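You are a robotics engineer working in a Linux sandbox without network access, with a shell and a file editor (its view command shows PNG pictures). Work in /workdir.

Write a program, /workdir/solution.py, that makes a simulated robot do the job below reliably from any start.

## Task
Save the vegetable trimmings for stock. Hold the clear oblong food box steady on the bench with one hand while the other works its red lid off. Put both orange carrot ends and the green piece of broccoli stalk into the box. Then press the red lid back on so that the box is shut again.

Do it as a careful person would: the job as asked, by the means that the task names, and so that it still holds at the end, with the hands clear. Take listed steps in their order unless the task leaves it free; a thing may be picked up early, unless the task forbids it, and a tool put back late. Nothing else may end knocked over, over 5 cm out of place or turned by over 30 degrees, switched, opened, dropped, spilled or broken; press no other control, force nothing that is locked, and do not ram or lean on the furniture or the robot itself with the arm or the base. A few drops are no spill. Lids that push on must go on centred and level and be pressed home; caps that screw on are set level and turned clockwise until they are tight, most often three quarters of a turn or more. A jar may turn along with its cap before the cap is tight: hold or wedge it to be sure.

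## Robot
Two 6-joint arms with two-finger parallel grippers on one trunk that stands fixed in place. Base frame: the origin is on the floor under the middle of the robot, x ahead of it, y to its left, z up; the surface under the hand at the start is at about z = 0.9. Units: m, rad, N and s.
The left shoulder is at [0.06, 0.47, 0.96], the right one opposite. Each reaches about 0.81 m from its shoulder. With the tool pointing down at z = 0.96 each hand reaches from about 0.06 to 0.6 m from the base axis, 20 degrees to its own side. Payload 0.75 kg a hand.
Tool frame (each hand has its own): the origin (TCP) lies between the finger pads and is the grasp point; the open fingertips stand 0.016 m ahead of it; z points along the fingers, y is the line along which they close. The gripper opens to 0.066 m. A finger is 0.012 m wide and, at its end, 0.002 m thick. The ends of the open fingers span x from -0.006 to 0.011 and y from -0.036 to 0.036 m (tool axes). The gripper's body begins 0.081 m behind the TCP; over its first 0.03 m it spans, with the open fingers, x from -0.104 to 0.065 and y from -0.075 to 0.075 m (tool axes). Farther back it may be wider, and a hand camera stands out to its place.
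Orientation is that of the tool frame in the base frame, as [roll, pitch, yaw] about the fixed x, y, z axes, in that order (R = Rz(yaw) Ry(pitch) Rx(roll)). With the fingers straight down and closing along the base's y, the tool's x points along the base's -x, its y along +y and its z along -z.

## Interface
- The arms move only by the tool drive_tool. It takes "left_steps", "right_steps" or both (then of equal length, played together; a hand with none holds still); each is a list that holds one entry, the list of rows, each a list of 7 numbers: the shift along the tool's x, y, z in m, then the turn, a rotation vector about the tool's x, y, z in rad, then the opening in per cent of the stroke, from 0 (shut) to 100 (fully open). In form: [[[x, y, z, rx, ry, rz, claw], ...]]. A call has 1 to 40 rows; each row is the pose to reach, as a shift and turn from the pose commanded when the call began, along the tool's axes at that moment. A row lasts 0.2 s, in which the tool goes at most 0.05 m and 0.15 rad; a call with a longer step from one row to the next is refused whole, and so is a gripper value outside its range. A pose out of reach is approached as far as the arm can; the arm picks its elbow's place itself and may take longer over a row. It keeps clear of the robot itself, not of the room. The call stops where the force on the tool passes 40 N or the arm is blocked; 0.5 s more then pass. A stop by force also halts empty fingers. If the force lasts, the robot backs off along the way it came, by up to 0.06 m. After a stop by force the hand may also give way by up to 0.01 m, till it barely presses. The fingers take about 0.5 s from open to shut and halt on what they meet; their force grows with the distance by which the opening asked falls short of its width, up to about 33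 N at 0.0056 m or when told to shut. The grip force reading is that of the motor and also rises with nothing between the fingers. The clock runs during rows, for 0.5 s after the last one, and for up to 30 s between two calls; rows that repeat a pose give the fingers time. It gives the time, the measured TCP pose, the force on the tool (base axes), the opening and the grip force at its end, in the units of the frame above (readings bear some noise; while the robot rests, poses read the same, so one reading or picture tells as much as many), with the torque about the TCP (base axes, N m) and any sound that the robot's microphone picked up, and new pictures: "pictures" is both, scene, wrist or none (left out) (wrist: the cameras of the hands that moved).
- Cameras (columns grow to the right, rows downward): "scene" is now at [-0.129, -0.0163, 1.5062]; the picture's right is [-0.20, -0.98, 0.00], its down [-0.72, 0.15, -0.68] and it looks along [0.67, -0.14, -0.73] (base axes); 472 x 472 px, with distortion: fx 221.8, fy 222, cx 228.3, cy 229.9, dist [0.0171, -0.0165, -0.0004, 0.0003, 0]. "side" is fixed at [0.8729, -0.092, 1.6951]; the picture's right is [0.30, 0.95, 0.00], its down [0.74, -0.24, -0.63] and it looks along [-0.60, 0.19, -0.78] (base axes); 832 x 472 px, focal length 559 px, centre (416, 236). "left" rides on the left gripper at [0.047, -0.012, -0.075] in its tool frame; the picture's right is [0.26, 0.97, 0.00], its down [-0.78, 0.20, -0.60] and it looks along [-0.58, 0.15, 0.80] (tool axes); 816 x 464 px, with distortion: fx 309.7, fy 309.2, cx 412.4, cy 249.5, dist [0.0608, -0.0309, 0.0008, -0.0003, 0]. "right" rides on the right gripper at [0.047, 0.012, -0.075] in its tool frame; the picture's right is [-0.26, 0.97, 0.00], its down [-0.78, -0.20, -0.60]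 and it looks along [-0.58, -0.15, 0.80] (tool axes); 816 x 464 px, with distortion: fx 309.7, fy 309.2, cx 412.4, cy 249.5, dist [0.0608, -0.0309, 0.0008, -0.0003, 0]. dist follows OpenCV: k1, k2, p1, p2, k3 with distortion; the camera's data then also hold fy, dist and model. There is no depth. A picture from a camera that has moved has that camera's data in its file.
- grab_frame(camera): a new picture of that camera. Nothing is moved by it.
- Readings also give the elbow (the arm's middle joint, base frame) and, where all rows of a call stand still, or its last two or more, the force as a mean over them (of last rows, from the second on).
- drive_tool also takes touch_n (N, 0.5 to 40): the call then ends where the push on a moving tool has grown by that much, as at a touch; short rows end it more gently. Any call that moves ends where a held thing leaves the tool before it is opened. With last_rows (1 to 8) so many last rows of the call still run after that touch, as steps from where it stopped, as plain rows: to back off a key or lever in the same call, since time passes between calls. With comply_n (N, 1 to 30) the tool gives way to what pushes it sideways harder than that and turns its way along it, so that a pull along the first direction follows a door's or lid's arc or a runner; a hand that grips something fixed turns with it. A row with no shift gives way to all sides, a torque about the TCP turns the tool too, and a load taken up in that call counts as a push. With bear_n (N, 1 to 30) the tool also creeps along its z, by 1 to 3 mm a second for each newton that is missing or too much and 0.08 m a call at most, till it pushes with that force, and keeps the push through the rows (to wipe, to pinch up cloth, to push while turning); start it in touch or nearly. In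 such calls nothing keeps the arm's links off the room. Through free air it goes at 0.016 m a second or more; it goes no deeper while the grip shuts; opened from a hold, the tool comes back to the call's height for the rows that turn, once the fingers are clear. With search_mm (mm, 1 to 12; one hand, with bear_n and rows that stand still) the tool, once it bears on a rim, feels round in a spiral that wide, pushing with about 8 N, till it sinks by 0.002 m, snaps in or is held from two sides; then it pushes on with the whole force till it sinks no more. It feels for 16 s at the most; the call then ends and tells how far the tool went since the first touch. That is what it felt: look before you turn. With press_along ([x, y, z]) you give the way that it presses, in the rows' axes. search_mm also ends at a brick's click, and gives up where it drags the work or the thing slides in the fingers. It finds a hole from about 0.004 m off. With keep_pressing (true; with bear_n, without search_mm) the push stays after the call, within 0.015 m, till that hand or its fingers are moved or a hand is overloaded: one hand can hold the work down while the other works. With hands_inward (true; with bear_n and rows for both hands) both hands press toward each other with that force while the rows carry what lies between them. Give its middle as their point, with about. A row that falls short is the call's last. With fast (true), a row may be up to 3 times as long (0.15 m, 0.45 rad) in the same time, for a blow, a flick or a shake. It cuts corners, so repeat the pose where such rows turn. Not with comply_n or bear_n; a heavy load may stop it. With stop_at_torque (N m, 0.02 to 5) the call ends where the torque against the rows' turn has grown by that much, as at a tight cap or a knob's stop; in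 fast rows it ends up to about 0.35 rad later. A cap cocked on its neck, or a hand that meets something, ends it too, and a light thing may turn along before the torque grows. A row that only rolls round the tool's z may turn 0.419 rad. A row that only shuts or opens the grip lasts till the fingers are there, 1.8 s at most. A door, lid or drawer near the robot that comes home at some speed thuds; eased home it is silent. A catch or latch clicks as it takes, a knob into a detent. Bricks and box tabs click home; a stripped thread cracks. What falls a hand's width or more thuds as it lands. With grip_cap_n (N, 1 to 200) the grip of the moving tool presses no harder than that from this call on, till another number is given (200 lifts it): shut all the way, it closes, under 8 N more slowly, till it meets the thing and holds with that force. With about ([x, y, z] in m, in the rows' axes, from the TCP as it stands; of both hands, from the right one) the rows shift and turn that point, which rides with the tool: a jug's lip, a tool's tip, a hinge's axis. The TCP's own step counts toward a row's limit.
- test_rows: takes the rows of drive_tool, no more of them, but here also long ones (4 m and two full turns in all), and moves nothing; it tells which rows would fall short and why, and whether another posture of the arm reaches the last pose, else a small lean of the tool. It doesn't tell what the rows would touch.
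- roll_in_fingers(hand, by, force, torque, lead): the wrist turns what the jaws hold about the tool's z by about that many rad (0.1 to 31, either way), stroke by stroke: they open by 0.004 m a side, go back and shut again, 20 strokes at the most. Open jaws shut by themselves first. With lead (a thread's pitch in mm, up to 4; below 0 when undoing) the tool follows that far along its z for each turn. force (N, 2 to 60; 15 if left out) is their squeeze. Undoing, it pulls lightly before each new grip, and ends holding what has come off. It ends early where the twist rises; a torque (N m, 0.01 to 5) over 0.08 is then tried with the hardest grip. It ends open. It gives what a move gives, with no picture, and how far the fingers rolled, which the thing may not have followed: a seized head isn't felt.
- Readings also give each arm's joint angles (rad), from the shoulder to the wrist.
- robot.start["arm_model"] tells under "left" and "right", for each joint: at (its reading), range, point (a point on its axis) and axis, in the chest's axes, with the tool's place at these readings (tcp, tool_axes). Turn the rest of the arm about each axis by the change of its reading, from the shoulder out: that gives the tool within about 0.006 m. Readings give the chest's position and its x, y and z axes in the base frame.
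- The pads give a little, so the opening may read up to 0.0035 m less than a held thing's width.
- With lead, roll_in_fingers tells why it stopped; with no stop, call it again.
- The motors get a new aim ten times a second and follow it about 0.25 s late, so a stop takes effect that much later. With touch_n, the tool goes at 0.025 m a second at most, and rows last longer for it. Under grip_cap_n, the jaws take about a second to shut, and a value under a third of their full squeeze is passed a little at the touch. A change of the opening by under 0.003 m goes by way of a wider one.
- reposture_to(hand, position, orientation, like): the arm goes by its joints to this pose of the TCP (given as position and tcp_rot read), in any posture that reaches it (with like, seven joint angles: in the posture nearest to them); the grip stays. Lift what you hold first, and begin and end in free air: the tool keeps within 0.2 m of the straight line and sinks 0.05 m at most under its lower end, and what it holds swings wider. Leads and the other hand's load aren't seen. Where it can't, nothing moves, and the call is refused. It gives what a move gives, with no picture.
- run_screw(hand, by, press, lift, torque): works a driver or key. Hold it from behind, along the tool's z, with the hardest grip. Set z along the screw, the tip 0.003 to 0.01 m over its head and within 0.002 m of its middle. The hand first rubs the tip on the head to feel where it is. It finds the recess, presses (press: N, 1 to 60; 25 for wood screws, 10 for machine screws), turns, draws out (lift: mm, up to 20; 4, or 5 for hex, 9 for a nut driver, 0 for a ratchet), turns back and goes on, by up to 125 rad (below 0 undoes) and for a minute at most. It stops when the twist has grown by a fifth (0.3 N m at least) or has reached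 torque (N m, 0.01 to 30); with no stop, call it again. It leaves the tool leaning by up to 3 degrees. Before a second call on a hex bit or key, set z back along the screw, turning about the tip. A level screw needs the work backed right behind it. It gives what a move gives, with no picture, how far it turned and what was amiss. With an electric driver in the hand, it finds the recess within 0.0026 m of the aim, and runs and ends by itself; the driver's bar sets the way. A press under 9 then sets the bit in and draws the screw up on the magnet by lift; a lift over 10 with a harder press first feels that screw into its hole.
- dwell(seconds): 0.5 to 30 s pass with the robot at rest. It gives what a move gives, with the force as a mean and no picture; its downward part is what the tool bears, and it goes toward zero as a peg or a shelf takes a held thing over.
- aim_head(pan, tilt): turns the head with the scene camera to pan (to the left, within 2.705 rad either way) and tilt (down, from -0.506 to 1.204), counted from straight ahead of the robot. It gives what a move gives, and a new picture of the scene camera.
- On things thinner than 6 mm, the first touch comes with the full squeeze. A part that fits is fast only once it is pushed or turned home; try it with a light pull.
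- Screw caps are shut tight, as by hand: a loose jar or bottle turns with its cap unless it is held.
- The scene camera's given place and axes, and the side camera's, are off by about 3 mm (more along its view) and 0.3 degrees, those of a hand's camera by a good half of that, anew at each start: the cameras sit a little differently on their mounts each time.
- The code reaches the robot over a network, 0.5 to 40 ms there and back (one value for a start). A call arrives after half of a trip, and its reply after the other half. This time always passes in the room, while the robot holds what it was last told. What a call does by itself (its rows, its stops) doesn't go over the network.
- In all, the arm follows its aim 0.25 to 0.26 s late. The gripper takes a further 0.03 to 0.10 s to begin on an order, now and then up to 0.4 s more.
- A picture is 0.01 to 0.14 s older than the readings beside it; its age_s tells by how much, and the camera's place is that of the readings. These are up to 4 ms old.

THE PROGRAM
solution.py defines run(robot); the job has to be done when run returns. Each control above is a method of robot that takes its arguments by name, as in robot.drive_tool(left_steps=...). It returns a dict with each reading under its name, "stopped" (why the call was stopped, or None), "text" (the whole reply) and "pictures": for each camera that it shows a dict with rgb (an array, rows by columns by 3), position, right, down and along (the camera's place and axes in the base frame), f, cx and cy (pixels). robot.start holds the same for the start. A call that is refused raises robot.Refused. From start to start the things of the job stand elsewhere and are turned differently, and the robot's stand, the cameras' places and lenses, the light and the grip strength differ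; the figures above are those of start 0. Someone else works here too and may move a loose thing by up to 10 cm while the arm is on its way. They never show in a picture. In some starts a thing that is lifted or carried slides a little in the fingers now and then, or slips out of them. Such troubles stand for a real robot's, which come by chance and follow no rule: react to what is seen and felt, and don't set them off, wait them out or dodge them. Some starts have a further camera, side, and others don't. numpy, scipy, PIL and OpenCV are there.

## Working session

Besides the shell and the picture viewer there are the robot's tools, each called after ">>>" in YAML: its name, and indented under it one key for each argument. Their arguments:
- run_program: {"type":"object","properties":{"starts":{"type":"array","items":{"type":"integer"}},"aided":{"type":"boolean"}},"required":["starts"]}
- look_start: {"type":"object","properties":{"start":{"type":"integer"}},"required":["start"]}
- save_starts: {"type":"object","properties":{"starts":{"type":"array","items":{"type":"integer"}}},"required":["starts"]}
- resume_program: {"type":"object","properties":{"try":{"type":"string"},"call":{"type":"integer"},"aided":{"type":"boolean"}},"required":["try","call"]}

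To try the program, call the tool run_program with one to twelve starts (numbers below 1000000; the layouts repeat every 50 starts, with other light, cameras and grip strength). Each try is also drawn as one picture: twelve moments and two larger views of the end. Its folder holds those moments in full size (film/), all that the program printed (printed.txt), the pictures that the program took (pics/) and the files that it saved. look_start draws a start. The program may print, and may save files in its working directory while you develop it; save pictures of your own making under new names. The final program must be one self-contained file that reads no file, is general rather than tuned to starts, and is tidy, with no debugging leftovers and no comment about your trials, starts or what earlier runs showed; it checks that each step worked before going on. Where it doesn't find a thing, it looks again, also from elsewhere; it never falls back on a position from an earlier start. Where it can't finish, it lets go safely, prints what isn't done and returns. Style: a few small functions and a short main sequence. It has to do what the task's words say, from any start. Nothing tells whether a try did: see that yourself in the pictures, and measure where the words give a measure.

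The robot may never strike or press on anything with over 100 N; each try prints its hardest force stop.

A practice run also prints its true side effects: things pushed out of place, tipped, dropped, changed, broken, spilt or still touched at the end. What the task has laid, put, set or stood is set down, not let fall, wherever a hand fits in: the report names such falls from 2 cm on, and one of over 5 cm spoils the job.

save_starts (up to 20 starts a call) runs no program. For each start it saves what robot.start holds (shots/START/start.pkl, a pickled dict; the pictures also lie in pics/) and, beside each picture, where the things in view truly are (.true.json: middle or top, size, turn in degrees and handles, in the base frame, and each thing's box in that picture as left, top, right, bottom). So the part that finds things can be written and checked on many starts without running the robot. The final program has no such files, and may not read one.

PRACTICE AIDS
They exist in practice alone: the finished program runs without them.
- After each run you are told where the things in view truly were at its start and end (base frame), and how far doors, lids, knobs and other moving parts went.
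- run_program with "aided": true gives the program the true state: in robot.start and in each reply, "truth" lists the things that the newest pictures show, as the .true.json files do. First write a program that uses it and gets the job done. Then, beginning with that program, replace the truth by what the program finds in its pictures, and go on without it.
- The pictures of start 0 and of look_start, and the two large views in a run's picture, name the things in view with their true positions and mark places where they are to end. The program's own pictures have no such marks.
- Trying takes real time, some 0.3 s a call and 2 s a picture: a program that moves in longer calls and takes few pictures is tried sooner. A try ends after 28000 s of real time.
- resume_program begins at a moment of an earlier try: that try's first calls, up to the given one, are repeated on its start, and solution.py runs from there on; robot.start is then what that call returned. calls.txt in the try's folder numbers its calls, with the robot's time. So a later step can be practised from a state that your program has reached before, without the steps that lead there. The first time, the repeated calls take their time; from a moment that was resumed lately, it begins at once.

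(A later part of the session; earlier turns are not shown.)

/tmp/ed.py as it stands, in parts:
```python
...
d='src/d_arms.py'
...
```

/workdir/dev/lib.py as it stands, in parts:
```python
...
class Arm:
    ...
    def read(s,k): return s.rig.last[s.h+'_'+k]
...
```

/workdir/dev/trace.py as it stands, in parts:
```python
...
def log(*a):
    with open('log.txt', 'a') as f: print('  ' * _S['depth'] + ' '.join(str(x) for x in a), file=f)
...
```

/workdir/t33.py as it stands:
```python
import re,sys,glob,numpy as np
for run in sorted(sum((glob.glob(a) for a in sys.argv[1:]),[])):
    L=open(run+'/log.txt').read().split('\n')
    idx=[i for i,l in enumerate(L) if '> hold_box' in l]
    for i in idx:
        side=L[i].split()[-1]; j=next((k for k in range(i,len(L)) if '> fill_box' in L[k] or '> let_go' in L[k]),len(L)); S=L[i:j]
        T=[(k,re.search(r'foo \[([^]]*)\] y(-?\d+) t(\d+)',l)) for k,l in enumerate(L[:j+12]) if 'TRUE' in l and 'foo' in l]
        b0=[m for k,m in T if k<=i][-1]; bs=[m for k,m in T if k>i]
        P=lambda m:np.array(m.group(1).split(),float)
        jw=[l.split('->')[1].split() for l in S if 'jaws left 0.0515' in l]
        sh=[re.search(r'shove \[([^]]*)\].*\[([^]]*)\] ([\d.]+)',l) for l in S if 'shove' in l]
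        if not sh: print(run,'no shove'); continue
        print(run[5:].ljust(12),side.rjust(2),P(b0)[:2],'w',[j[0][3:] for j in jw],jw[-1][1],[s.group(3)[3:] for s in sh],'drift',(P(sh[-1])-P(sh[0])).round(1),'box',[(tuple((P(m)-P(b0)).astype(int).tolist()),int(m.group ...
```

>>> run_program:
  starts: [50,52,54,60,67,68,69,72,73,74,76,77]
  aided: true

```text
start 50: the program ran to its end; ended at 281 s after 186 calls; force stops 0; side effects: none; picture: runs/041_start50/film.png
truly, at the start (base frame, m): food box middle [0.36, -0.142, 0.93], turned -90.0 degrees; carrot end middle [0.446, -0.118, 0.908], turned -151.0 degrees; broccoli stalk middle [0.321, 0.084, 0.909], turned -32.0 degrees; carrot end middle [0.54, -0.091, 0.908], turned 0.0 degrees; lid middle [0.36, -0.142, 0.959], turned -90.0 degrees; coffee mug middle [0.58, -0.431, 0.947], turned 110.0 degrees; worn scouring pad middle [0.6, 0.5, 0.905]; sponge middle [0.585, 0.298, 0.916]
truly, at the end (base frame, m): food box middle [0.365, -0.151, 0.93], turned -90.0 degrees; carrot end middle [0.359, -0.114, 0.912], turned -149.0 degrees; broccoli stalk middle [0.36, -0.154, 0.913], turned -94.0 degrees; carrot end middle [0.358, -0.197, 0.912], turned -47.0 degrees; coffee mug middle [0.58, -0.431, 0.947], turned 110.0 degrees; lid middle [0.365, -0.151, 0.959], turned -90.0 degrees; worn scouring pad middle [0.6, 0.5, 0.905]; sponge middle [0.585, 0.298, 0.916]
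truly, parts that move: dial turns from 0 (shut) to 355 (open) degrees: 0 at the start, 0 to 0 on the way, 0 at the end; top drawer slides from 0 (shut) to 420 (open) mm: 0 at the start, 0 to 0 on the way, 0 at the end; left cupboard door turns from 0 (shut) to 95 (open) degrees: 0 at the start, 0 to 0 on the way, 0 at the end; middle drawer slides from 0 (shut) to 420 (open) mm: 0 at the start, 0 to 0 on the way, 0 at the end
The trimmings are in the box and the box is shut.

start 52: the program ran to its end; ended at 305 s after 197 calls; force stops 0; side effects: none; picture: runs/041_start52/film.png
truly, at the start (base frame, m): food box middle [0.31, -0.251, 0.93], turned -90.0 degrees; carrot end middle [0.444, -0.256, 0.908], turned 0.0 degrees; broccoli stalk middle [0.266, -0.058, 0.909], turned -110.0 degrees; carrot end middle [0.507, -0.222, 0.908], turned -153.0 degrees; lid middle [0.31, -0.251, 0.959], turned -90.0 degrees; worn scouring pad middle [0.55, 0.4, 0.905]; coffee mug middle [0.53, -0.541, 0.947], turned 110.0 degrees
truly, at the end (base frame, m): food box middle [0.325, -0.263, 0.93], turned -92.0 degrees; carrot end middle [0.321, -0.225, 0.912], turned -32.0 degrees; broccoli stalk middle [0.318, -0.26, 0.913], turned 177.0 degrees; carrot end middle [0.322, -0.298, 0.912], turned 174.0 degrees; lid middle [0.325, -0.263, 0.959], turned -92.0 degrees; coffee mug middle [0.53, -0.541, 0.947], turned 110.0 degrees; worn scouring pad middle [0.55, 0.4, 0.905]; saucepan lid middle [0.682, -0.562, 1.015], turned 115.0 degrees; sponge middle [0.535, 0.189, 0.916]; saucepan middle [0.647, -0.487, 0.949], turned 115.0 degrees
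truly, parts that move: dial turns from 0 (shut) to 355 (open) degrees: 0 at the start, 0 to 0 on the way, 0 at the end; top drawer slides from 0 (shut) to 420 (open) mm: 0 at the start, 0 to 0 on the way, 0 at the end; middle drawer slides from 0 (shut) to 420 (open) mm: 0 at the start, 0 to 0 on the way, 0 at the end; left cupboard door turns from 0 (shut) to 95 (open) degrees: 0 at the start, 0 to 0 on the way, 0 at the end
The trimmings are in the box and the box is shut.

start 54: the program ran to its end; ended at 428 s after 257 calls; force stops 0; side effects: none; picture: runs/041_start54/film.png
truly, at the start (base frame, m): food box middle [0.36, -0.124, 0.93], turned -90.0 degrees; carrot end middle [0.574, -0.11, 0.908], turned 153.0 degrees; broccoli stalk middle [0.499, 0.1, 0.909], turned -18.0 degrees; carrot end middle [0.421, 0.086, 0.908], turned -92.0 degrees; lid middle [0.36, -0.124, 0.959], turned -90.0 degrees; coffee mug middle [0.58, -0.414, 0.947], turned 110.0 degrees; sponge middle [0.585, 0.316, 0.916]
truly, at the end (base frame, m): food box middle [0.36, -0.134, 0.93], turned -89.0 degrees; carrot end middle [0.366, -0.097, 0.912], turned -44.0 degrees; broccoli stalk middle [0.351, -0.135, 0.913], turned -179.0 degrees; carrot end middle [0.349, -0.172, 0.912], turned -138.0 degrees; coffee mug middle [0.58, -0.414, 0.947], turned 110.0 degrees; lid middle [0.36, -0.134, 0.961], turned -89.0 degrees; worn scouring pad middle [0.6, 0.5, 0.905]; sponge middle [0.585, 0.316, 0.916]
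truly, parts that move: dial turns from 0 (shut) to 355 (open) degrees: 0 at the start, 0 to 0 on the way, 0 at the end; top drawer slides from 0 (shut) to 420 (open) mm: 0 at the start, 0 to 0 on the way, 0 at the end; left cupboard door turns from 0 (shut) to 95 (open) degrees: 0 at the start, 0 to 0 on the way, 0 at the end; middle drawer slides from 0 (shut) to 420 (open) mm: 0 at the start, 0 to 0 on the way, 0 at the end
The trimmings are in the box and the box is shut.

start 60: the program ran to its end; ended at 283 s after 180 calls; force stops 0; side effects: none; picture: runs/041_start60/film.png
truly, at the start (base frame, m): food box middle [0.324, -0.15, 0.93], turned -90.0 degrees; carrot end middle [0.457, -0.029, 0.908], turned 36.0 degrees; broccoli stalk middle [0.354, -0.021, 0.909], turned 176.0 degrees; carrot end middle [0.359, 0.069, 0.908], turned 176.0 degrees; lid middle [0.324, -0.15, 0.959], turned -90.0 degrees; sponge middle [0.549, 0.29, 0.916]; coffee mug middle [0.544, -0.44, 0.947], turned 110.0 degrees; dirty plate middle [0.639, 0.07, 0.912], turned -90.0 degrees
truly, at the end (base frame, m): food box middle [0.329, -0.161, 0.93], turned -87.0 degrees; carrot end middle [0.314, -0.119, 0.912], turned -18.0 degrees; broccoli stalk middle [0.326, -0.161, 0.913], turned 93.0 degrees; carrot end middle [0.317, -0.204, 0.912], turned 113.0 degrees; coffee mug middle [0.544, -0.44, 0.947], turned 110.0 degrees; worn scouring pad middle [0.55, 0.45, 0.905]; lid middle [0.329, -0.161, 0.961], turned -87.0 degrees; sponge middle [0.549, 0.29, 0.916]; saucepan lid middle [0.696, -0.46, 1.015], turned 115.0 degrees
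truly, parts that move: dial turns from 0 (shut) to 355 (open) degrees: 0 at the start, 0 to 0 on the way, 0 at the end; top drawer slides from 0 (shut) to 420 (open) mm: 0 at the start, 0 to 0 on the way, 0 at the end; left cupboard door turns from 0 (shut) to 95 (open) degrees: 0 at the start, 0 to 0 on the way, 0 at the end; middle drawer slides from 0 (shut) to 420 (open) mm: 0 at the start, 0 to 0 on the way, 0 at the end
The trimmings are in the box and the box is shut.

start 67: the program ran to its end; ended at 294 s after 195 calls; force stops 0; side effects: none; picture: runs/041_start67/film.png
truly, at the start (base frame, m): food box middle [0.31, -0.195, 0.93], turned -90.0 degrees; carrot end middle [0.424, -0.216, 0.908], turned -136.0 degrees; broccoli stalk middle [0.399, -0.094, 0.909], turned 72.0 degrees; carrot end middle [0.426, 0.047, 0.908], turned 49.0 degrees; lid middle [0.31, -0.195, 0.959], turned -90.0 degrees; coffee mug middle [0.53, -0.485, 0.947], turned 110.0 degrees; worn scouring pad middle [0.55, 0.45, 0.905]; saucepan lid middle [0.682, -0.505, 1.015], turned 115.0 degrees; saucepan middle [0.647, -0.43, 0.949], turned 115.0 degrees; sponge middle [0.535, 0.245, 0.916]; plastic tumbler middle [0.715, -0.315, 0.946], turned -90.0 degrees
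truly, at the end (base frame, m): food box middle [0.315, -0.203, 0.93], turned -87.0 degrees; carrot end middle [0.31, -0.168, 0.912], turned -163.0 degrees; broccoli stalk middle [0.311, -0.203, 0.913], turned 2.0 degrees; carrot end middle [0.303, -0.242, 0.912], turned -14.0 degrees; lid middle [0.315, -0.203, 0.959], turned -87.0 degrees; coffee mug middle [0.53, -0.485, 0.947], turned 110.0 degrees; worn scouring pad middle [0.55, 0.45, 0.905]; sponge middle [0.535, 0.245, 0.916]; saucepan lid middle [0.682, -0.505, 1.015], turned 115.0 degrees; saucepan middle [0.647, -0.43, 0.949], turned 115.0 degrees
truly, parts that move: dial turns from 0 (shut) to 355 (open) degrees: 0 at the start, 0 to 0 on the way, 0 at the end; top drawer slides from 0 (shut) to 420 (open) mm: 0 at the start, 0 to 0 on the way, 0 at the end; left cupboard door turns from 0 (shut) to 95 (open) degrees: 0 at the start, 0 to 0 on the way, 0 at the end
The trimmings are in the box and the box is shut.

start 68: the program ran to its end; ended at 316 s after 197 calls; force stops 0; side effects: none; picture: runs/041_start68/film.png
truly, at the start (base frame, m): food box middle [0.31, -0.182, 0.93], turned -90.0 degrees; carrot end middle [0.439, -0.155, 0.908], turned 133.0 degrees; broccoli stalk middle [0.309, -0.019, 0.909], turned 1.0 degrees; carrot end middle [0.399, -0.06, 0.908], turned 103.0 degrees; lid middle [0.31, -0.182, 0.959], turned -90.0 degrees; coffee mug middle [0.53, -0.472, 0.947], turned 110.0 degrees; worn scouring pad middle [0.55, 0.45, 0.905]; sponge middle [0.535, 0.258, 0.916]; saucepan lid middle [0.682, -0.493, 1.015], turned 115.0 degrees; saucepan middle [0.647, -0.418, 0.949], turned 115.0 degrees; plastic tumbler middle [0.715, -0.302, 0.946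], turned -90.0 degrees
truly, at the end (base frame, m): food box middle [0.316, -0.192, 0.93], turned -87.0 degrees; carrot end middle [0.311, -0.157, 0.912], turned 91.0 degrees; broccoli stalk middle [0.317, -0.192, 0.913], turned -176.0 degrees; carrot end middle [0.315, -0.227, 0.912], turned 47.0 degrees; coffee mug middle [0.53, -0.472, 0.947], turned 110.0 degrees; lid middle [0.316, -0.192, 0.959], turned -87.0 degrees; worn scouring pad middle [0.55, 0.45, 0.905]; sponge middle [0.535, 0.258, 0.916]; saucepan lid middle [0.682, -0.493, 1.015], turned 115.0 degrees; saucepan middle [0.647, -0.418, 0.949], turned 115.0 degrees
truly, parts that move: dial turns from 0 (shut) to 355 (open) degrees: 0 at the start, 0 to 0 on the way, 0 at the end; top drawer slides from 0 (shut) to 420 (open) mm: 0 at the start, 0 to 0 on the way, 0 at the end; middle drawer slides from 0 (shut) to 420 (open) mm: 0 at the start, 0 to 0 on the way, 0 at the end; left cupboard door turns from 0 (shut) to 95 (open) degrees: 0 at the start, 0 to 0 on the way, 0 at the end
The trimmings are in the box and the box is shut.

start 69: the program ran to its end; ended at 268 s after 180 calls; force stops 0; side effects: none; picture: runs/041_start69/film.png
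truly, at the start (base frame, m): food box middle [0.31, -0.196, 0.93], turned -90.0 degrees; carrot end middle [0.477, -0.189, 0.908], turned 64.0 degrees; broccoli stalk middle [0.288, 0.075, 0.909], turned 68.0 degrees; carrot end middle [0.42, 0.027, 0.908], turned -162.0 degrees; lid middle [0.31, -0.196, 0.959], turned -90.0 degrees; worn scouring pad middle [0.55, 0.45, 0.905]; sponge middle [0.535, 0.244, 0.916]; coffee mug middle [0.53, -0.486, 0.947], turned 110.0 degrees
truly, at the end (base frame, m): food box middle [0.353, -0.273, 0.93], turned -90.0 degrees; carrot end middle [0.348, -0.236, 0.912], turned 35.0 degrees; broccoli stalk middle [0.349, -0.273, 0.913], turned 0.0 degrees; carrot end middle [0.347, -0.31, 0.912], turned 135.0 degrees; lid middle [0.353, -0.273, 0.959], turned -90.0 degrees; coffee mug middle [0.53, -0.486, 0.947], turned 110.0 degrees; worn scouring pad middle [0.55, 0.45, 0.905]; sponge middle [0.535, 0.244, 0.916]; saucepan lid middle [0.682, -0.506, 1.015], turned 115.0 degrees; saucepan middle [0.647, -0.431, 0.949], turned 115.0 degrees
truly, parts that move: dial turns from 0 (shut) to 355 (open) degrees: 0 at the start, 0 to 0 on the way, 0 at the end; top drawer slides from 0 (shut) to 420 (open) mm: 0 at the start, 0 to 0 on the way, 0 at the end; left cupboard door turns from 0 (shut) to 95 (open) degrees: 0 at the start, 0 to 0 on the way, 0 at the end; middle drawer slides from 0 (shut) to 420 (open) mm: 0 at the start, 0 to 0 on the way, 0 at the end
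The trimmings are in the box and the box is shut.

start 72: the program ran to its end; ended at 350 s after 225 calls; force stops 0; side effects: none; picture: runs/041_start72/film.png
truly, at the start (base frame, m): food box middle [0.31, -0.181, 0.93], turned -90.0 degrees; carrot end middle [0.498, -0.132, 0.908], turned 149.0 degrees; broccoli stalk middle [0.271, 0.048, 0.909], turned -125.0 degrees; carrot end middle [0.4, -0.019, 0.908], turned 118.0 degrees; lid middle [0.31, -0.181, 0.959], turned -90.0 degrees; worn scouring pad middle [0.55, 0.45, 0.905]; sponge middle [0.535, 0.259, 0.916]; coffee mug middle [0.53, -0.471, 0.947], turned 110.0 degrees
truly, at the end (base frame, m): food box middle [0.371, -0.14, 0.93], turned -88.0 degrees; carrot end middle [0.363, -0.103, 0.912], turned 123.0 degrees; broccoli stalk middle [0.368, -0.186, 0.913], turned -177.0 degrees; carrot end middle [0.363, -0.145, 0.912], turned 92.0 degrees; coffee mug middle [0.53, -0.471, 0.947], turned 110.0 degrees; worn scouring pad middle [0.55, 0.45, 0.905]; lid middle [0.371, -0.14, 0.959], turned -88.0 degrees; sponge middle [0.535, 0.259, 0.916]; saucepan lid middle [0.682, -0.491, 1.015], turned 115.0 degrees; saucepan middle [0.647, -0.416, 0.949], turned 115.0 degrees
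truly, parts that move: dial turns from 0 (shut) to 355 (open) degrees: 0 at the start, 0 to 0 on the way, 0 at the end; top drawer slides from 0 (shut) to 420 (open) mm: 0 at the start, 0 to 0 on the way, 0 at the end; middle drawer slides from 0 (shut) to 420 (open) mm: 0 at the start, 0 to 0 on the way, 0 at the end; left cupboard door turns from 0 (shut) to 95 (open) degrees: 0 at the start, 0 to 0 on the way, 0 at the end
The trimmings are in the box and the box is shut.

start 73: the program ran to its end; ended at 372 s after 247 calls; force stops 0; side effects: none; picture: runs/041_start73/film.png
truly, at the start (base frame, m): food box middle [0.31, -0.257, 0.93], turned -90.0 degrees; carrot end middle [0.33, -0.109, 0.908], turned 4.0 degrees; broccoli stalk middle [0.309, -0.042, 0.909], turned -148.0 degrees; carrot end middle [0.408, -0.157, 0.908], turned -157.0 degrees; lid middle [0.31, -0.257, 0.959], turned -90.0 degrees; coffee mug middle [0.53, -0.547, 0.947], turned 110.0 degrees; worn scouring pad middle [0.55, 0.4, 0.905]
truly, at the end (base frame, m): food box middle [0.331, -0.274, 0.93], turned -91.0 degrees; carrot end middle [0.327, -0.311, 0.912], turned -42.0 degrees; broccoli stalk middle [0.329, -0.275, 0.913], turned -179.0 degrees; carrot end middle [0.326, -0.238, 0.912], turned 158.0 degrees; lid middle [0.331, -0.274, 0.959], turned -90.0 degrees; coffee mug middle [0.53, -0.547, 0.947], turned 110.0 degrees; worn scouring pad middle [0.55, 0.4, 0.905]; saucepan lid middle [0.682, -0.567, 1.015], turned 115.0 degrees; sponge middle [0.535, 0.183, 0.916]; saucepan middle [0.647, -0.492, 0.949], turned 115.0 degrees
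truly, parts that move: dial turns from 0 (shut) to 355 (open) degrees: 0 at the start, 0 to 0 on the way, 0 at the end; top drawer slides from 0 (shut) to 420 (open) mm: 0 at the start, 0 to 0 on the way, 0 at the end; left cupboard door turns from 0 (shut) to 95 (open) degrees: 0 at the start, 0 to 0 on the way, 0 at the end
shut_box: a move was stopped in row 4 (right hand): the held thing left the tool; the commanded pose is now the measured one
The trimmings are in the box and the box is shut.

start 74: the program ran to its end; ended at 304 s after 192 calls; force stops 0; side effects: none; picture: runs/041_start74/film.png
truly, at the start (base frame, m): food box middle [0.31, -0.198, 0.93], turned -90.0 degrees; carrot end middle [0.487, -0.201, 0.908], turned 24.0 degrees; broccoli stalk middle [0.268, -0.012, 0.909], turned -111.0 degrees; carrot end middle [0.353, 0.066, 0.908], turned 15.0 degrees; lid middle [0.31, -0.198, 0.959], turned -90.0 degrees; worn scouring pad middle [0.55, 0.45, 0.905]; sponge middle [0.535, 0.242, 0.916]; coffee mug middle [0.53, -0.488, 0.947], turned 110.0 degrees
truly, at the end (base frame, m): food box middle [0.313, -0.209, 0.93], turned -90.0 degrees; carrot end middle [0.309, -0.175, 0.912], turned -4.0 degrees; broccoli stalk middle [0.309, -0.209, 0.913], turned -178.0 degrees; carrot end middle [0.299, -0.244, 0.912], turned -47.0 degrees; lid middle [0.313, -0.209, 0.959], turned -90.0 degrees; coffee mug middle [0.53, -0.488, 0.947], turned 110.0 degrees; worn scouring pad middle [0.55, 0.45, 0.905]; sponge middle [0.535, 0.242, 0.916]; saucepan lid middle [0.682, -0.509, 1.015], turned 115.0 degrees; saucepan middle [0.647, -0.434, 0.949], turned 115.0 degrees
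truly, parts that move: dial turns from 0 (shut) to 355 (open) degrees: 0 at the start, 0 to 0 on the way, 0 at the end; top drawer slides from 0 (shut) to 420 (open) mm: 0 at the start, 0 to 0 on the way, 0 at the end; left cupboard door turns from 0 (shut) to 95 (open) degrees: 0 at the start, 0 to 0 on the way, 0 at the end; middle drawer slides from 0 (shut) to 420 (open) mm: 0 at the start, 0 to 0 on the way, 0 at the end
fill_box: the broccoli stalk is not where it was
The trimmings are in the box and the box is shut.

start 76: the program ran to its end; ended at 274 s after 179 calls; force stops 0; side effects: none; picture: runs/041_start76/film.png
truly, at the start (base frame, m): food box middle [0.31, -0.169, 0.93], turned -90.0 degrees; carrot end middle [0.522, -0.14, 0.908], turned 30.0 degrees; broccoli stalk middle [0.458, -0.103, 0.909], turned 91.0 degrees; carrot end middle [0.456, 0.016, 0.908], turned 109.0 degrees; lid middle [0.31, -0.169, 0.959], turned -90.0 degrees; worn scouring pad middle [0.55, 0.45, 0.905]; coffee mug middle [0.53, -0.458, 0.947], turned 110.0 degrees; sponge middle [0.535, 0.271, 0.916]
truly, at the end (base frame, m): food box middle [0.315, -0.181, 0.93], turned -89.0 degrees; carrot end middle [0.31, -0.145, 0.912], turned 17.0 degrees; broccoli stalk middle [0.308, -0.18, 0.913], turned 1.0 degrees; carrot end middle [0.307, -0.216, 0.912], turned 63.0 degrees; coffee mug middle [0.53, -0.458, 0.947], turned 110.0 degrees; lid middle [0.315, -0.181, 0.959], turned -88.0 degrees; worn scouring pad middle [0.55, 0.45, 0.905]; sponge middle [0.535, 0.271, 0.916]; saucepan lid middle [0.682, -0.479, 1.015], turned 115.0 degrees; saucepan middle [0.647, -0.404, 0.949], turned 115.0 degrees
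truly, parts that move: dial turns from 0 (shut) to 355 (open) degrees: 0 at the start, 0 to 0 on the way, 0 at the end; top drawer slides from 0 (shut) to 420 (open) mm: 0 at the start, 0 to 0 on the way, 0 at the end; left cupboard door turns from 0 (shut) to 95 (open) degrees: 0 at the start, 0 to 0 on the way, 0 at the end; middle drawer slides from 0 (shut) to 420 (open) mm: 0 at the start, 0 to 0 on the way, 0 at the end
The trimmings are in the box and the box is shut.

start 77: the program ran to its end; ended at 280 s after 180 calls; force stops 0; side effects: none; picture: runs/041_start77/film.png
truly, at the start (base frame, m): food box middle [0.31, -0.2, 0.93], turned -90.0 degrees; carrot end middle [0.427, -0.169, 0.908], turned 69.0 degrees; broccoli stalk middle [0.277, 0.004, 0.909], turned -35.0 degrees; carrot end middle [0.334, -0.081, 0.908], turned -127.0 degrees; lid middle [0.31, -0.2, 0.959], turned -90.0 degrees; worn scouring pad middle [0.55, 0.45, 0.905]; coffee mug middle [0.53, -0.49, 0.947], turned 110.0 degrees; sponge middle [0.535, 0.24, 0.916]
truly, at the end (base frame, m): food box middle [0.315, -0.21, 0.93], turned -89.0 degrees; carrot end middle [0.316, -0.249, 0.912], turned 40.0 degrees; broccoli stalk middle [0.312, -0.211, 0.913], turned -179.0 degrees; carrot end middle [0.31, -0.174, 0.912], turned 158.0 degrees; lid middle [0.315, -0.21, 0.959], turned -89.0 degrees; coffee mug middle [0.53, -0.49, 0.947], turned 110.0 degrees; worn scouring pad middle [0.55, 0.45, 0.905]; sponge middle [0.535, 0.24, 0.916]; saucepan lid middle [0.682, -0.511, 1.015], turned 115.0 degrees; saucepan middle [0.647, -0.436, 0.949], turned 115.0 degrees
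truly, parts that move: dial turns from 0 (shut) to 355 (open) degrees: 0 at the start, 0 to 0 on the way, 0 at the end; top drawer slides from 0 (shut) to 420 (open) mm: 0 at the start, 0 to 0 on the way, 0 at the end; left cupboard door turns from 0 (shut) to 95 (open) degrees: 0 at the start, 0 to 0 on the way, 0 at the end
The trimmings are in the box and the box is shut.
```

```bash
cd /workdir; for s in 69 72; do echo == $s; python3 - $s <<'EOF'
import re,sys
L=open(f'/workdir/runs/041_start{sys.argv[1]}/log.txt').read().split('\n'); last=None
for i,l in enumerate(L):
    m=re.search(r'foo \[ *(-?\d+) +(-?\d+)',l)
    if m:
        p=tuple(map(int,m.groups()))
        if last and abs(p[0]-last[0])+abs(p[1]-last[1])>30: print('\n'.join(x[:210] for x in L[i-14:i+3]))
        last=p
EOF
done; echo == 73; awk '/> lay_lid_on/{f=1} f' runs/041_start73/log.txt | grep -vE "look|trimmings_in" | sed -E 's/\| (car|bro) \[[^]]*\] y-?[0-9]+ t[0-9]+ //g; s/ q \[.*\]//' | head -75 | cut -c1-170; python3 t33.py 'runs/041*' | sed "s/'//g"
```

```text
== 69
    [60] jaws right 0.0198 {} -> 0.0198 0.3
    [61] go right [ 280. -414.  971.] off [-0.6 -0.7  0.9] [ 0.1  0.2 -0.5] q [2.28 0.45 1.36 1.35] w 0.0198
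  [62] jaws left 0.0717 {} -> 0.066 0.1
  [63] go left [ 291. -101.  936.] off [-1.3 -1.5  4.9] [-0.8 -0.   0. ] q [ 1.61 -0.22  0.17  0.22] w 0.066
> fill_box 
  > take_stock 
       [68] TRUE foo [ 315 -200  930] y-91 t0 | car [ 477 -189  908] y64 t0 | bro [288  75 909] y68 t0 | car [420  27 908] y-162 t0 | lid [ 325 -436  918] y-90 t0
    [70] look right
    = fit_box [ 313.8 -200.   899.3] y-91.1 t0.2 
    = trimmings_in car [ 483.  -189.2  900.1] y0.0 t0.0 
    = trimmings_in car [ 480.1 -187.4  900. ] y0.0 t0.0, car [420.2  28.2 900. ] y-0.0 t0.0, bro [288.1  75.8 899.9] y-112.1 t0.0 
  = take_stock in[] out[car [ 480.1 -187.4  900. ] y0.0 t0.0, car [420.2  28.2 900. ] y-0.0 t0.0, bro [288.1  75.8 899.9] y-112.1 t0.0] 
  > put_in_box , in[] out[car [ 480.1 -187.4  900. ] y0.0 t0.0, car [420.2  28.2 900. ] y-0.0 t0.0, bro [288.1  75.8 899.9] y-112.1 t0.0], car [ 480.1 -187.4  900. ] y0.0 t0.0, [0. 0. 4.] y-150.0 t0.0
    > pick right, car [ 480.1 -187.4  900. ] y0.0 t0.0, [0. 0. 4.] y-150.0 t0.0
         [73] TRUE foo [ 344 -268  930] y-91 t0 | car [ 477 -189  908] y64 t0 | bro [288  75 909] y68 t0 | car [420  27 908] y-162 t0 | lid [ 325 -436  918] y-90 t0
      [73] look right
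      = see_trimming car [ 478.9 -189.2  901.3] y0.0 t0.0 
== 72
    [80] go right [ 373. -407.  972.] off [ 1.2  1.1 -5.5] [0.3 0.3 0.2] q [2.   0.47 1.32 1.32] w 0.0199
  [81] jaws left 0.0711 {} -> 0.066 0.0
  [82] go left [338. -88. 935.] off [ 1.8 -0.2  4.5] [-0.5 -0.3  0.1] q [ 1.16  0.99  1.04 -1.6 ] w 0.066
> fill_box 
  > take_stock 
       [87] TRUE foo [ 310 -184  930] y-89 t0 | car [ 498 -132  908] y149 t0 | bro [271  48 909] y-125 t0 | car [429  43 908] y148 t0 | lid [ 324 -420  918] y-90 t0
       [89] TRUE foo [ 319 -176  930] y-89 t0 | car [ 498 -132  908] y149 t0 | bro [271  48 909] y-125 t0 | car [429  43 908] y148 t0 | lid [ 324 -420  918] y-90 t0
    [89] look right
    = fit_box [ 315.7 -183.3  899.5] y-88.2 t0.3 
    = trimmings_in car [ 507.  -132.3  900.1] y-0.0 t0.0 
    = trimmings_in car [ 507.1 -133.2  900.1] y0.0 t0.0, bro [274.5  48.8 899.9] y-123.9 t0.0, car [435.8  43.5 900.1] y-0.0 t0.0 
  = take_stock in[] out[car [ 507.1 -133.2  900.1] y0.0 t0.0, bro [274.5  48.8 899.9] y-123.9 t0.0, car [435.8  43.5 900.1] y-0.0 t0.0] 
  > put_in_box , in[] out[car [ 507.1 -133.2  900.1] y0.0 t0.0, bro [274.5  48.8 899.9] y-123.9 t0.0, car [435.8  43.5 900.1] y-0.0 t0.0], car [ 507.1 -133.2  900.1] y0.0 t0.0, [1.  0.6 4.1] y-150.0 t12.0
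    > pick right, car [ 507.1 -133.2  900.1] y0.0 t0.0, [1.  0.6 4.1] y-150.0 t12.0
         [92] TRUE foo [ 366 -135  930] y-89 t0 | car [ 498 -132  908] y149 t0 | bro [271  48 909] y-125 t0 | car [429  43 908] y148 t0 | lid [ 324 -420  918] y-90 t0
      [92] look right
      = see_trimming car [ 503.4 -133.9  901.2] y0.0 t0.0 
== 73
  > lay_lid_on 
    = fit_box [ 312.3 -259.1  900.2] y-90.9 t0.3 
    > pinch_lid right, [-39.  -44.5  -6. ] y-173.1 t28.9, 0.03
      = fit_lid [ 324.5 -497.9  928.5] y-90.9 t1.1 
      [157] go right [ 271. -475.  959.] off [-0.4  1.8  1.2] [-0.1  0.3 -0.3] w 0.03
      = fit_lid [ 324.  -497.1  928.3] y-91.0 t1.0 
      [159] go right [ 276. -465.  937.] off [0.6 0.5 0.3] [-0.1 -0.1  0.2] w 0.03
      = fit_lid [ 323.9 -497.6  929. ] y-90.9 t1.3 
      [161] go right [ 280. -458.  922.] off [-0.  -0.3  0.8] [ 0.1 -0.4 -0. ] w 0.03
      [162] jaws right 0 {'force': 5, 'rows': 8} -> 0.0132 3.0
      [163] jaws right 0 {} -> 0.0108 28.8
       [165] TRUE foo [ 318 -261  930] y-91 t0 | lid [ 327 -500 1007] y-91 t15
    = fit_lid [ 321.3 -497.9 1017. ] y-90.5 t15.3 
    = grip_on_lid [-39.  -43.2  -1.5] y-179.4 t24.3 
       [167] TRUE foo [ 318 -261  930] y-91 t0 | lid [ 307 -251 1003] y-90 t4
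    = fit_lid [ 302.9 -249.  1012.8] y-90.3 t4.0 
    = grip_on_lid [-38.7 -43.2  -1.4] y-179.7 t21.0 
    [169] go right [ 263. -210.  996.] off [0.7 1.2 0.6] [ 0.4 -0.3 -0.2] w 0.0108
    [170] go right [ 263. -210.  984.] off [-0.5 -0.5  0.6] [-0.1 -0.1  0.2] w 0.0108
    [171] go right [ 263. -223.  984.] off [ 1.3 -0.6 -1.2] [-0.2  0.4  0. ] w 0.0108
    [172] go right [ 263. -228.  979.] off [ 2.6 -1.  -0.9] [-0.4  0.3  0.2] w 0.0108
       [173] ** stopped in row 4 (right hand): the held thing left the tool; the commanded pose is now the measured one []
    !! TROUBLE a move was stopped in row 4 (right hand): the held thing left the tool; the commanded pose is now the measured one
> let_go 
  [174] jaws right 0.009 {} -> 0.0081 0.1
  [175] go right [ 247. -246. 1018.] off [ 5.1  0.3 -1.1] [-0.1  0.7 -0.5] w 0.0081
  [177] jaws left 0.075 {} -> 0.066 0.0
> shut_box 
  > take_loose_lid_off 
       [178] TRUE foo [ 319 -269  930] y-91 t0 | lid [ 311 -270  965] y-91 t10
    = spot_lid [ 300.4 -264.   983.8] y-91.3 t0.0 
    = fit_lid [ 305.6 -267.1  974. ] y-91.1 t9.1 
    = parking_place [ 324.1 -514.   927. ] y-90.9 t0.0 
    > pinch_lid right, [-39.  -44.5  -6. ] y-173.1 t28.9, 0.05
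      = fit_lid [ 306.3 -268.2  975.1] y-91.1 t8.6 
      [185] go right [ 249. -245.  996.] off [ 0.3  0.1 -0.8] [ 0.2  0.1 -0.4] w 0.03
      = fit_lid [ 306.2 -268.5  975. ] y-91.1 t9.6 
      [187] go right [ 257. -236.  977.] off [ 0.1  0.9 -0. ] [-0.1  0.   0.3] w 0.03
      = fit_lid [ 306.  -268.3  975.1] y-91.1 t10.2 
      [189] go right [ 264. -229.  961.] off [ 0.  -0.9  0.9] [-0.   0.1  0. ] w 0.03
      [190] jaws right 0 {'force': 5, 'rows': 8} -> 0.0186 3.7
      [191] jaws right 0 {} -> 0.0117 28.8
    > park_lid right, [ 324.1 -514.   927. ] y-90.9 t0.0, [-39.  -44.5  -6. ] y-173.1 t28.9
      [192] go right [ 265. -227.  969.] off [-1.3 -1.3 -0.9] [-0.1 -0.   0.5] w 0.0117
      [193] go right [ 263. -229.  982.] off [-1.1 -0.4  0.4] [-0.1 -0.1  0.4] w 0.0117
      [194] go right [ 262. -229. 1003.] off [-0.6 -0.8 -0.7] [ 0.1 -0.   0.4] w 0.0117
         [195] TRUE foo [ 323 -268  930] y-91 t0 | lid [ 309 -269 1005] y-90 t13
      = fit_lid [ 303.2 -267.4 1014.2] y-89.6 t13.9 
      = grip_on_lid [-38.  -43.1  -1.8] y-174.8 t27.7 
         [198] TRUE foo [ 323 -268  930] y-91 t0 | lid [ 327 -517  939] y-91 t0
      = fit_lid [ 323.9 -515.1  948.6] y-90.7 t1.4 
      = grip_on_lid [-38.1 -43.1  -1.8] y-175.7 t27.0 
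      [199] go right [ 282. -475.  924.] off [1.1 0.9 1.1] [ 0.3 -0.5  0.3] w 0.0114
      [200] jaws right 0.0204 {} -> 0.0201 0.1
      [201] go right [ 274. -495.  968.] off [ 1.1  2.4 -1.5] [0.2 0.  0.4] w 0.0204
  > lay_lid_on 
       [204] TRUE foo [ 323 -268  930] y-91 t0 | lid [ 330 -515  918] y-92 t0
    = fit_box [ 317.1 -265.6  899.5] y-90.9 t0.3 
    > pinch_lid right, [-39.  -44.5  -6. ] y-173.1 t28.9, 0.03
      = fit_lid [ 327.9 -513.4  928.6] y-91.5 t0.6 
      [210] go right [ 275. -490.  958.] off [-1.4  0.6 -1.1] [-0.4 -0.2  0.1] w 0.0303
      = fit_lid [ 327.7 -513.3  928.9] y-91.5 t0.4 
      [212] go right [ 280. -481.  938.] off [-0.1  0.6 -0.7] [0.3 0.3 0. ] w 0.0303
      = fit_lid [ 327.3 -513.2  928.8] y-91.3 t0.4 
      [214] go right [ 284. -473.  922.] off [ 0.2 -0.7  0.5] [-0.2  0.1  0.2] w 0.0303
      [215] jaws right 0 {'force': 5, 'rows': 8} -> 0.012 4.0
      [216] jaws right 0 {} -> 0.0111 29.3
       [218] TRUE foo [ 323 -268  930] y-91 t0 | lid [ 332 -515 1003] y-91 t12
    = fit_lid [ 326.8 -513.4 1013.2] y-91.1 t12.7 
    = grip_on_lid [-38.5 -43.2  -1.5] y-178.5 t24.9 
       [220] TRUE foo [ 323 -268  930] y-91 t0 | lid [ 317 -260 1007] y-91 t7
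       [221] TRUE foo [ 323 -268  930] y-91 t0 | lid [ 317 -259 1007] y-91 t8
    = fit_lid [ 313.6 -257.6 1016.2] y-91.0 t7.4 
    = grip_on_lid [-38.3 -43.2  -1.2] y-178.6 t25.1 
    [222] go right [ 268. -217.  996.] off [0.7 0.9 0.4] [0.1 0.1 0.2] w 0.0111
041_start50  -1 [ 360. -142.] w [646, 643] 13.1 [637, 637, 637, 637, 637] drift [1.5 1.4 4. ] box [((-2, -3, 0), 1), ((-1, -3, 0), 1)] 
041_start52   1 [ 310. -251.] w [626, 622] 11.9 [617, 617, 617, 616, 615] drift [-0.4  0.8  3.9] box [((1, -1, 0), 0), ((8, -5, 0), -3)] 
041_start54  -1 [ 360. -124.] w [64, 636] 12.4 [632, 632, 632, 632, 632, 632] drift [2.1 1.8 3.8] box [((-2, -2, 0), 1), ((0, -3, 0), 1)] 
041_start60  -1 [ 324. -150.] w [62, 616] 11.3 [606, 606, 606, 606, 605, 605] drift [2.  2.6 5.1] box [((-3, -4, 0), 2), ((-2, -6, 0), 2)] 
041_start67  -1 [ 310. -195.] w [632, 626] 11.5 [624, 624, 624, 621, 621] drift [0.  0.5 2.5] box [((-3, -3, 0), 1), ((-2, -4, 0), 2)] 
041_start68  -1 [ 310. -182.] w [63, 624] 11.7 [619, 619, 619, 619, 619, 619] drift [0.5 1.4 3.9] box [((-3, -3, 0), 2), ((-2, -5, 0), 3)] 
041_start69   1 [ 310. -196.] w [636, 631] 11.6 [627, 627, 627, 627, 627] drift [-0.2  0.9  4.1] box [((5, -3, 0), -1), ((34, -72, 0), -1)] 
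041_start72  -1 [ 310. -181.] w [638, 631] 12.3 [622, 622, 622, 622, 622, 622] drift [0.9 2.  2.4] box [((-1, -2, 0), 1), ((56, 46, 0), 1)] 
041_start73   1 [ 310. -257.] w [627, 621] 13.1 [618, 612, 609, 609] drift [ 0.  -0.3  3.6] box [((5, -3, 0), -2), ((8, -4, 0), -1)] 
041_start74  -1 [ 310. -198.] w [642, 638] 12.3 [632, 632, 632, 632, 632, 632] drift [0.4 1.9 4.4] box [((-3, -3, 0), 1), ((-4, -4, 0), 1)] 
041_start76  -1 [ 310. -169.] w [63, 626] 11.0 [623, 623, 619, 619, 619, 619] drift [0.7 1.3 5.1] box [((-3, -3, 0), 1), ((-3, -5, 0), 1)] 
041_start77  -1 [ 310. -200.] w [64, 633] 12.8 [626, 626, 626, 626, 626, 626] drift [1.3 1.6 4.8] box [((-2, -3, 0), 1), ((-2, -4, 0), 1)] 
```

```bash
cd /workdir && cat > t35.py <<'EOF'
import re,sys,glob,numpy as np
for run in sorted(sum((glob.glob(a) for a in sys.argv[1:]),[])):
    L=open(run+'/log.txt').read().split('\n')
    for i in [i for i,l in enumerate(L) if '> lay_lid_on' in l]:
        j=next((k for k in range(i+1,len(L)) if '> let_go' in L[k]),len(L)); S=L[i:j]
        g=[k for k,l in enumerate(S) if '= grip_on_lid' in l]
        if len(g)<2: print(run,'early'); continue
        e=next((k for k,l in enumerate(S) if '> slide_lid_home' in l or '> press_lid' in l),len(S)); p=next((k for k,l in enumerate(S) if '> press_lid' in l),len(S))
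        offs=[np.array(re.search(r'off \[([^]]*)\]',l).group(1).split(),float) for l in S[g[1]:e] if 'go right' in l][:7]
        fit=[np.array(re.search(r'\[([^]]*)\]',l).group(1).split(),float) for l in S[:g[1]] if '= fit_lid' in l][-1]
        T=[l for l in L[:i+g[1]] if 'TRUE' in l][-1]; tl=np.array(re.search(r'lid \[([^]]*)\]',T).group(1).split(),float); tb=np.array(re.search(r'foo \[([^]]*)\]',T).group(1).split(),float); ty=int(re.search(r'foo \[[^]]*\] y(-?\d+)',T).group(1))
        fb=[l for l in S if '= fit_box' in l][-1]; b=np.array(re.search(r'\[([^]]*)\]',fb).group(1).split(),float); by=float(re.search(r' y(-?[\d.]+)',fb).group(1))
        rel=(tl-tb)[:2]-(fit-b)[:2]
        after=[l for l in L[:i+p] if 'TRUE' in l][-1]
        snap=[k for k,l in enumerate(S) if 'snap' in l]
        print(run[5:].ljust(12),'true-seen xy',rel.round(1),'z %.1f'%(tl[2]+8.4-fit[2]),'boxz %.1f'%(b[2]-900),'yaw %.1f'%(by-ty),'zoff',np.array(offs)[:,2],'nudge' if sum('go right' in l for l in S[e:p])>1 else '', 'REL' if snap and snap[0]<e else '', re.sub(r'.*(lid \[.*)',r'\1',after), 'TROUBLE' if any('TROUBLE' in l for l in S) else '')
EOF
python3 t35.py 'runs/040*' 'runs/041*'
```

```text
040_start12  true-seen xy [-1.6  1.7] z -0.9 boxz -1.7 yaw 1.1 zoff [ 1.6 -0.7  0.4  0.5  1.5 -0.9  0.2]   lid [ 465 -153  961] y-91 t0 
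040_start14  true-seen xy [-2.6 -0.4] z -1.1 boxz -0.9 yaw -0.1 zoff [0.2 3.1 2.7 2.7 2.8 0.  0.7]   lid [315 -89 961] y-90 t0 
040_start15  true-seen xy [-0.5  1. ] z -0.6 boxz -1.3 yaw -0.3 zoff [-1.  -0.6  2.9  3.8  4.9  1.1  1.2]   lid [ 421 -181  961] y-91 t0 
040_start16  true-seen xy [-2.   0.8] z -1.3 boxz -0.6 yaw -0.2 zoff [ 2.  -0.1  0.4  0.7  1.7 -0.5  0.3]   lid [ 315 -101  961] y-89 t0 
040_start20  true-seen xy [-2.5  0.5] z -1.3 boxz -1.3 yaw 0.1 zoff [-0.3  1.6 -0.4  1.4  1.5  0.6  1.3]   lid [ 314 -129  961] y-89 t0 
040_start25  true-seen xy [-2.   1.3] z -1.7 boxz 0.0 yaw 0.2 zoff [ 0.3 -0.6 -0.5  0.7  0.2  0.2  0.2]   lid [ 314 -143  961] y-90 t0 
040_start29  true-seen xy [-1.3  1. ] z -1.2 boxz -0.6 yaw -0.6 zoff [1.  0.5 2.3 3.1 2.7 0.3 0.4]   lid [ 364 -150  961] y-89 t0 
040_start3   true-seen xy [-2.9  0.8] z -2.0 boxz 0.4 yaw 0.4 zoff [ 1.1 -0.6  0.5  0.8  1.   1.2  1.3]   lid [ 316 -145  961] y-85 t0 
040_start31  true-seen xy [-3.2  1.1] z -2.2 boxz -0.8 yaw 0.1 zoff [ 0.5 -0.6  1.9  2.4  3.3  0.7  0.8]   lid [ 365 -162  961] y-91 t0 
040_start33  true-seen xy [-2.  0.] z -1.5 boxz 0.9 yaw 1.9 zoff [ 3.3 -3.5 -1.7 -0.1 -1.1 -2.5 -0.1]  REL lid [ 365 -147  961] y-88 t0 
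040_start5   true-seen xy [-1.1  1.8] z -1.2 boxz -0.9 yaw -0.5 zoff [ 2.  -1.5 -1.1 -0.7 -1.  -1.5  0.9]   lid [ 313 -192  961] y-89 t0 
040_start6   true-seen xy [-0.8 -0.1] z -1.5 boxz -0.1 yaw -1.2 zoff [ 0.6 -0.  -0.4  0.3  0.8 -1.   0.5]   lid [ 371 -198  961] y-91 t0 
041_start50  true-seen xy [-2.   1.4] z -2.1 boxz -0.9 yaw 0.0 zoff [-0.7  0.3  1.5  1.9  2.4  0.2  1.1]   lid [ 369 -146  961] y-90 t0 
041_start52  true-seen xy [-2.6 -0.1] z -1.5 boxz -0.5 yaw 0.1 zoff [ 2.1 -0.1 -0.4  1.   0.2 -0.6  0.7]   lid [ 325 -263  961] y-92 t0 
041_start54  true-seen xy [-1.7  2.4] z -1.5 boxz -0.7 yaw -0.8 zoff [ 2.5 -1.8  0.7  1.3  2.5 -1.1  0.4]  REL lid [ 362 -132  961] y-89 t0 
041_start60  true-seen xy [-2.2 -0.3] z -0.9 boxz -0.7 yaw 0.3 zoff [ 1.4 -0.8  0.4  0.8  1.6 -0.8  0.7]  REL lid [ 329 -161  961] y-87 t0 
041_start67  true-seen xy [-1.6  1.6] z -1.5 boxz 0.4 yaw 0.7 zoff [ 1.  -0.4 -0.4  0.3  1.4 -2.   1.2]   lid [ 315 -203  961] y-87 t0 
041_start68  true-seen xy [-2.   0.1] z -1.9 boxz -0.1 yaw -0.2 zoff [ 1.4 -1.1  0.1  1.1  1.9 -0.2 -0.1]   lid [ 317 -192  961] y-87 t0 
041_start69  true-seen xy [-0.8  0.9] z -1.1 boxz 0.3 yaw 0.3 zoff [ 0.1 -0.7 -0.2  0.5  1.1 -0.6  0.6]   lid [ 353 -273  961] y-90 t0 
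041_start72  true-seen xy [-1.4  0.2] z -2.2 boxz -0.5 yaw 1.0 zoff [-0.9  0.4  0.1  0.8  1.1  0.   1.1]   lid [ 374 -138  961] y-88 t0 
041_start73  true-seen xy [-1.6 -0.1] z -1.4 boxz 0.2 yaw 0.1 zoff [ 0.6  0.6 -1.2 -0.9]   lid [ 307 -251 1003] y-90 t4 TROUBLE
041_start73  true-seen xy [-2.5  1. ] z -0.8 boxz -0.5 yaw 0.1 zoff [ 0.4 -0.6 -1.1 -0.7  0.4 -0.4  0.3]   lid [ 330 -274  961] y-90 t0 
041_start74  true-seen xy [-2.1  0.7] z -2.2 boxz 0.1 yaw -0.3 zoff [ 0.6 -0.6 -0.2  0.7  0.8 -1.   1. ]   lid [ 313 -208  961] y-90 t0 
041_start76  true-seen xy [-2.3  0.5] z -1.4 boxz -0.8 yaw 0.8 zoff [-0.3  1.8  0.8  1.4  0.8  0.4  1.2]   lid [ 315 -181  961] y-88 t0 
041_start77  true-seen xy [-1.9  0.5] z -1.3 boxz -1.3 yaw -0.5 zoff [-1.3 -1.9 -0.9 -0.2  0.3 -1.5  0.3]   lid [ 314 -211  961] y-89 t0 
```

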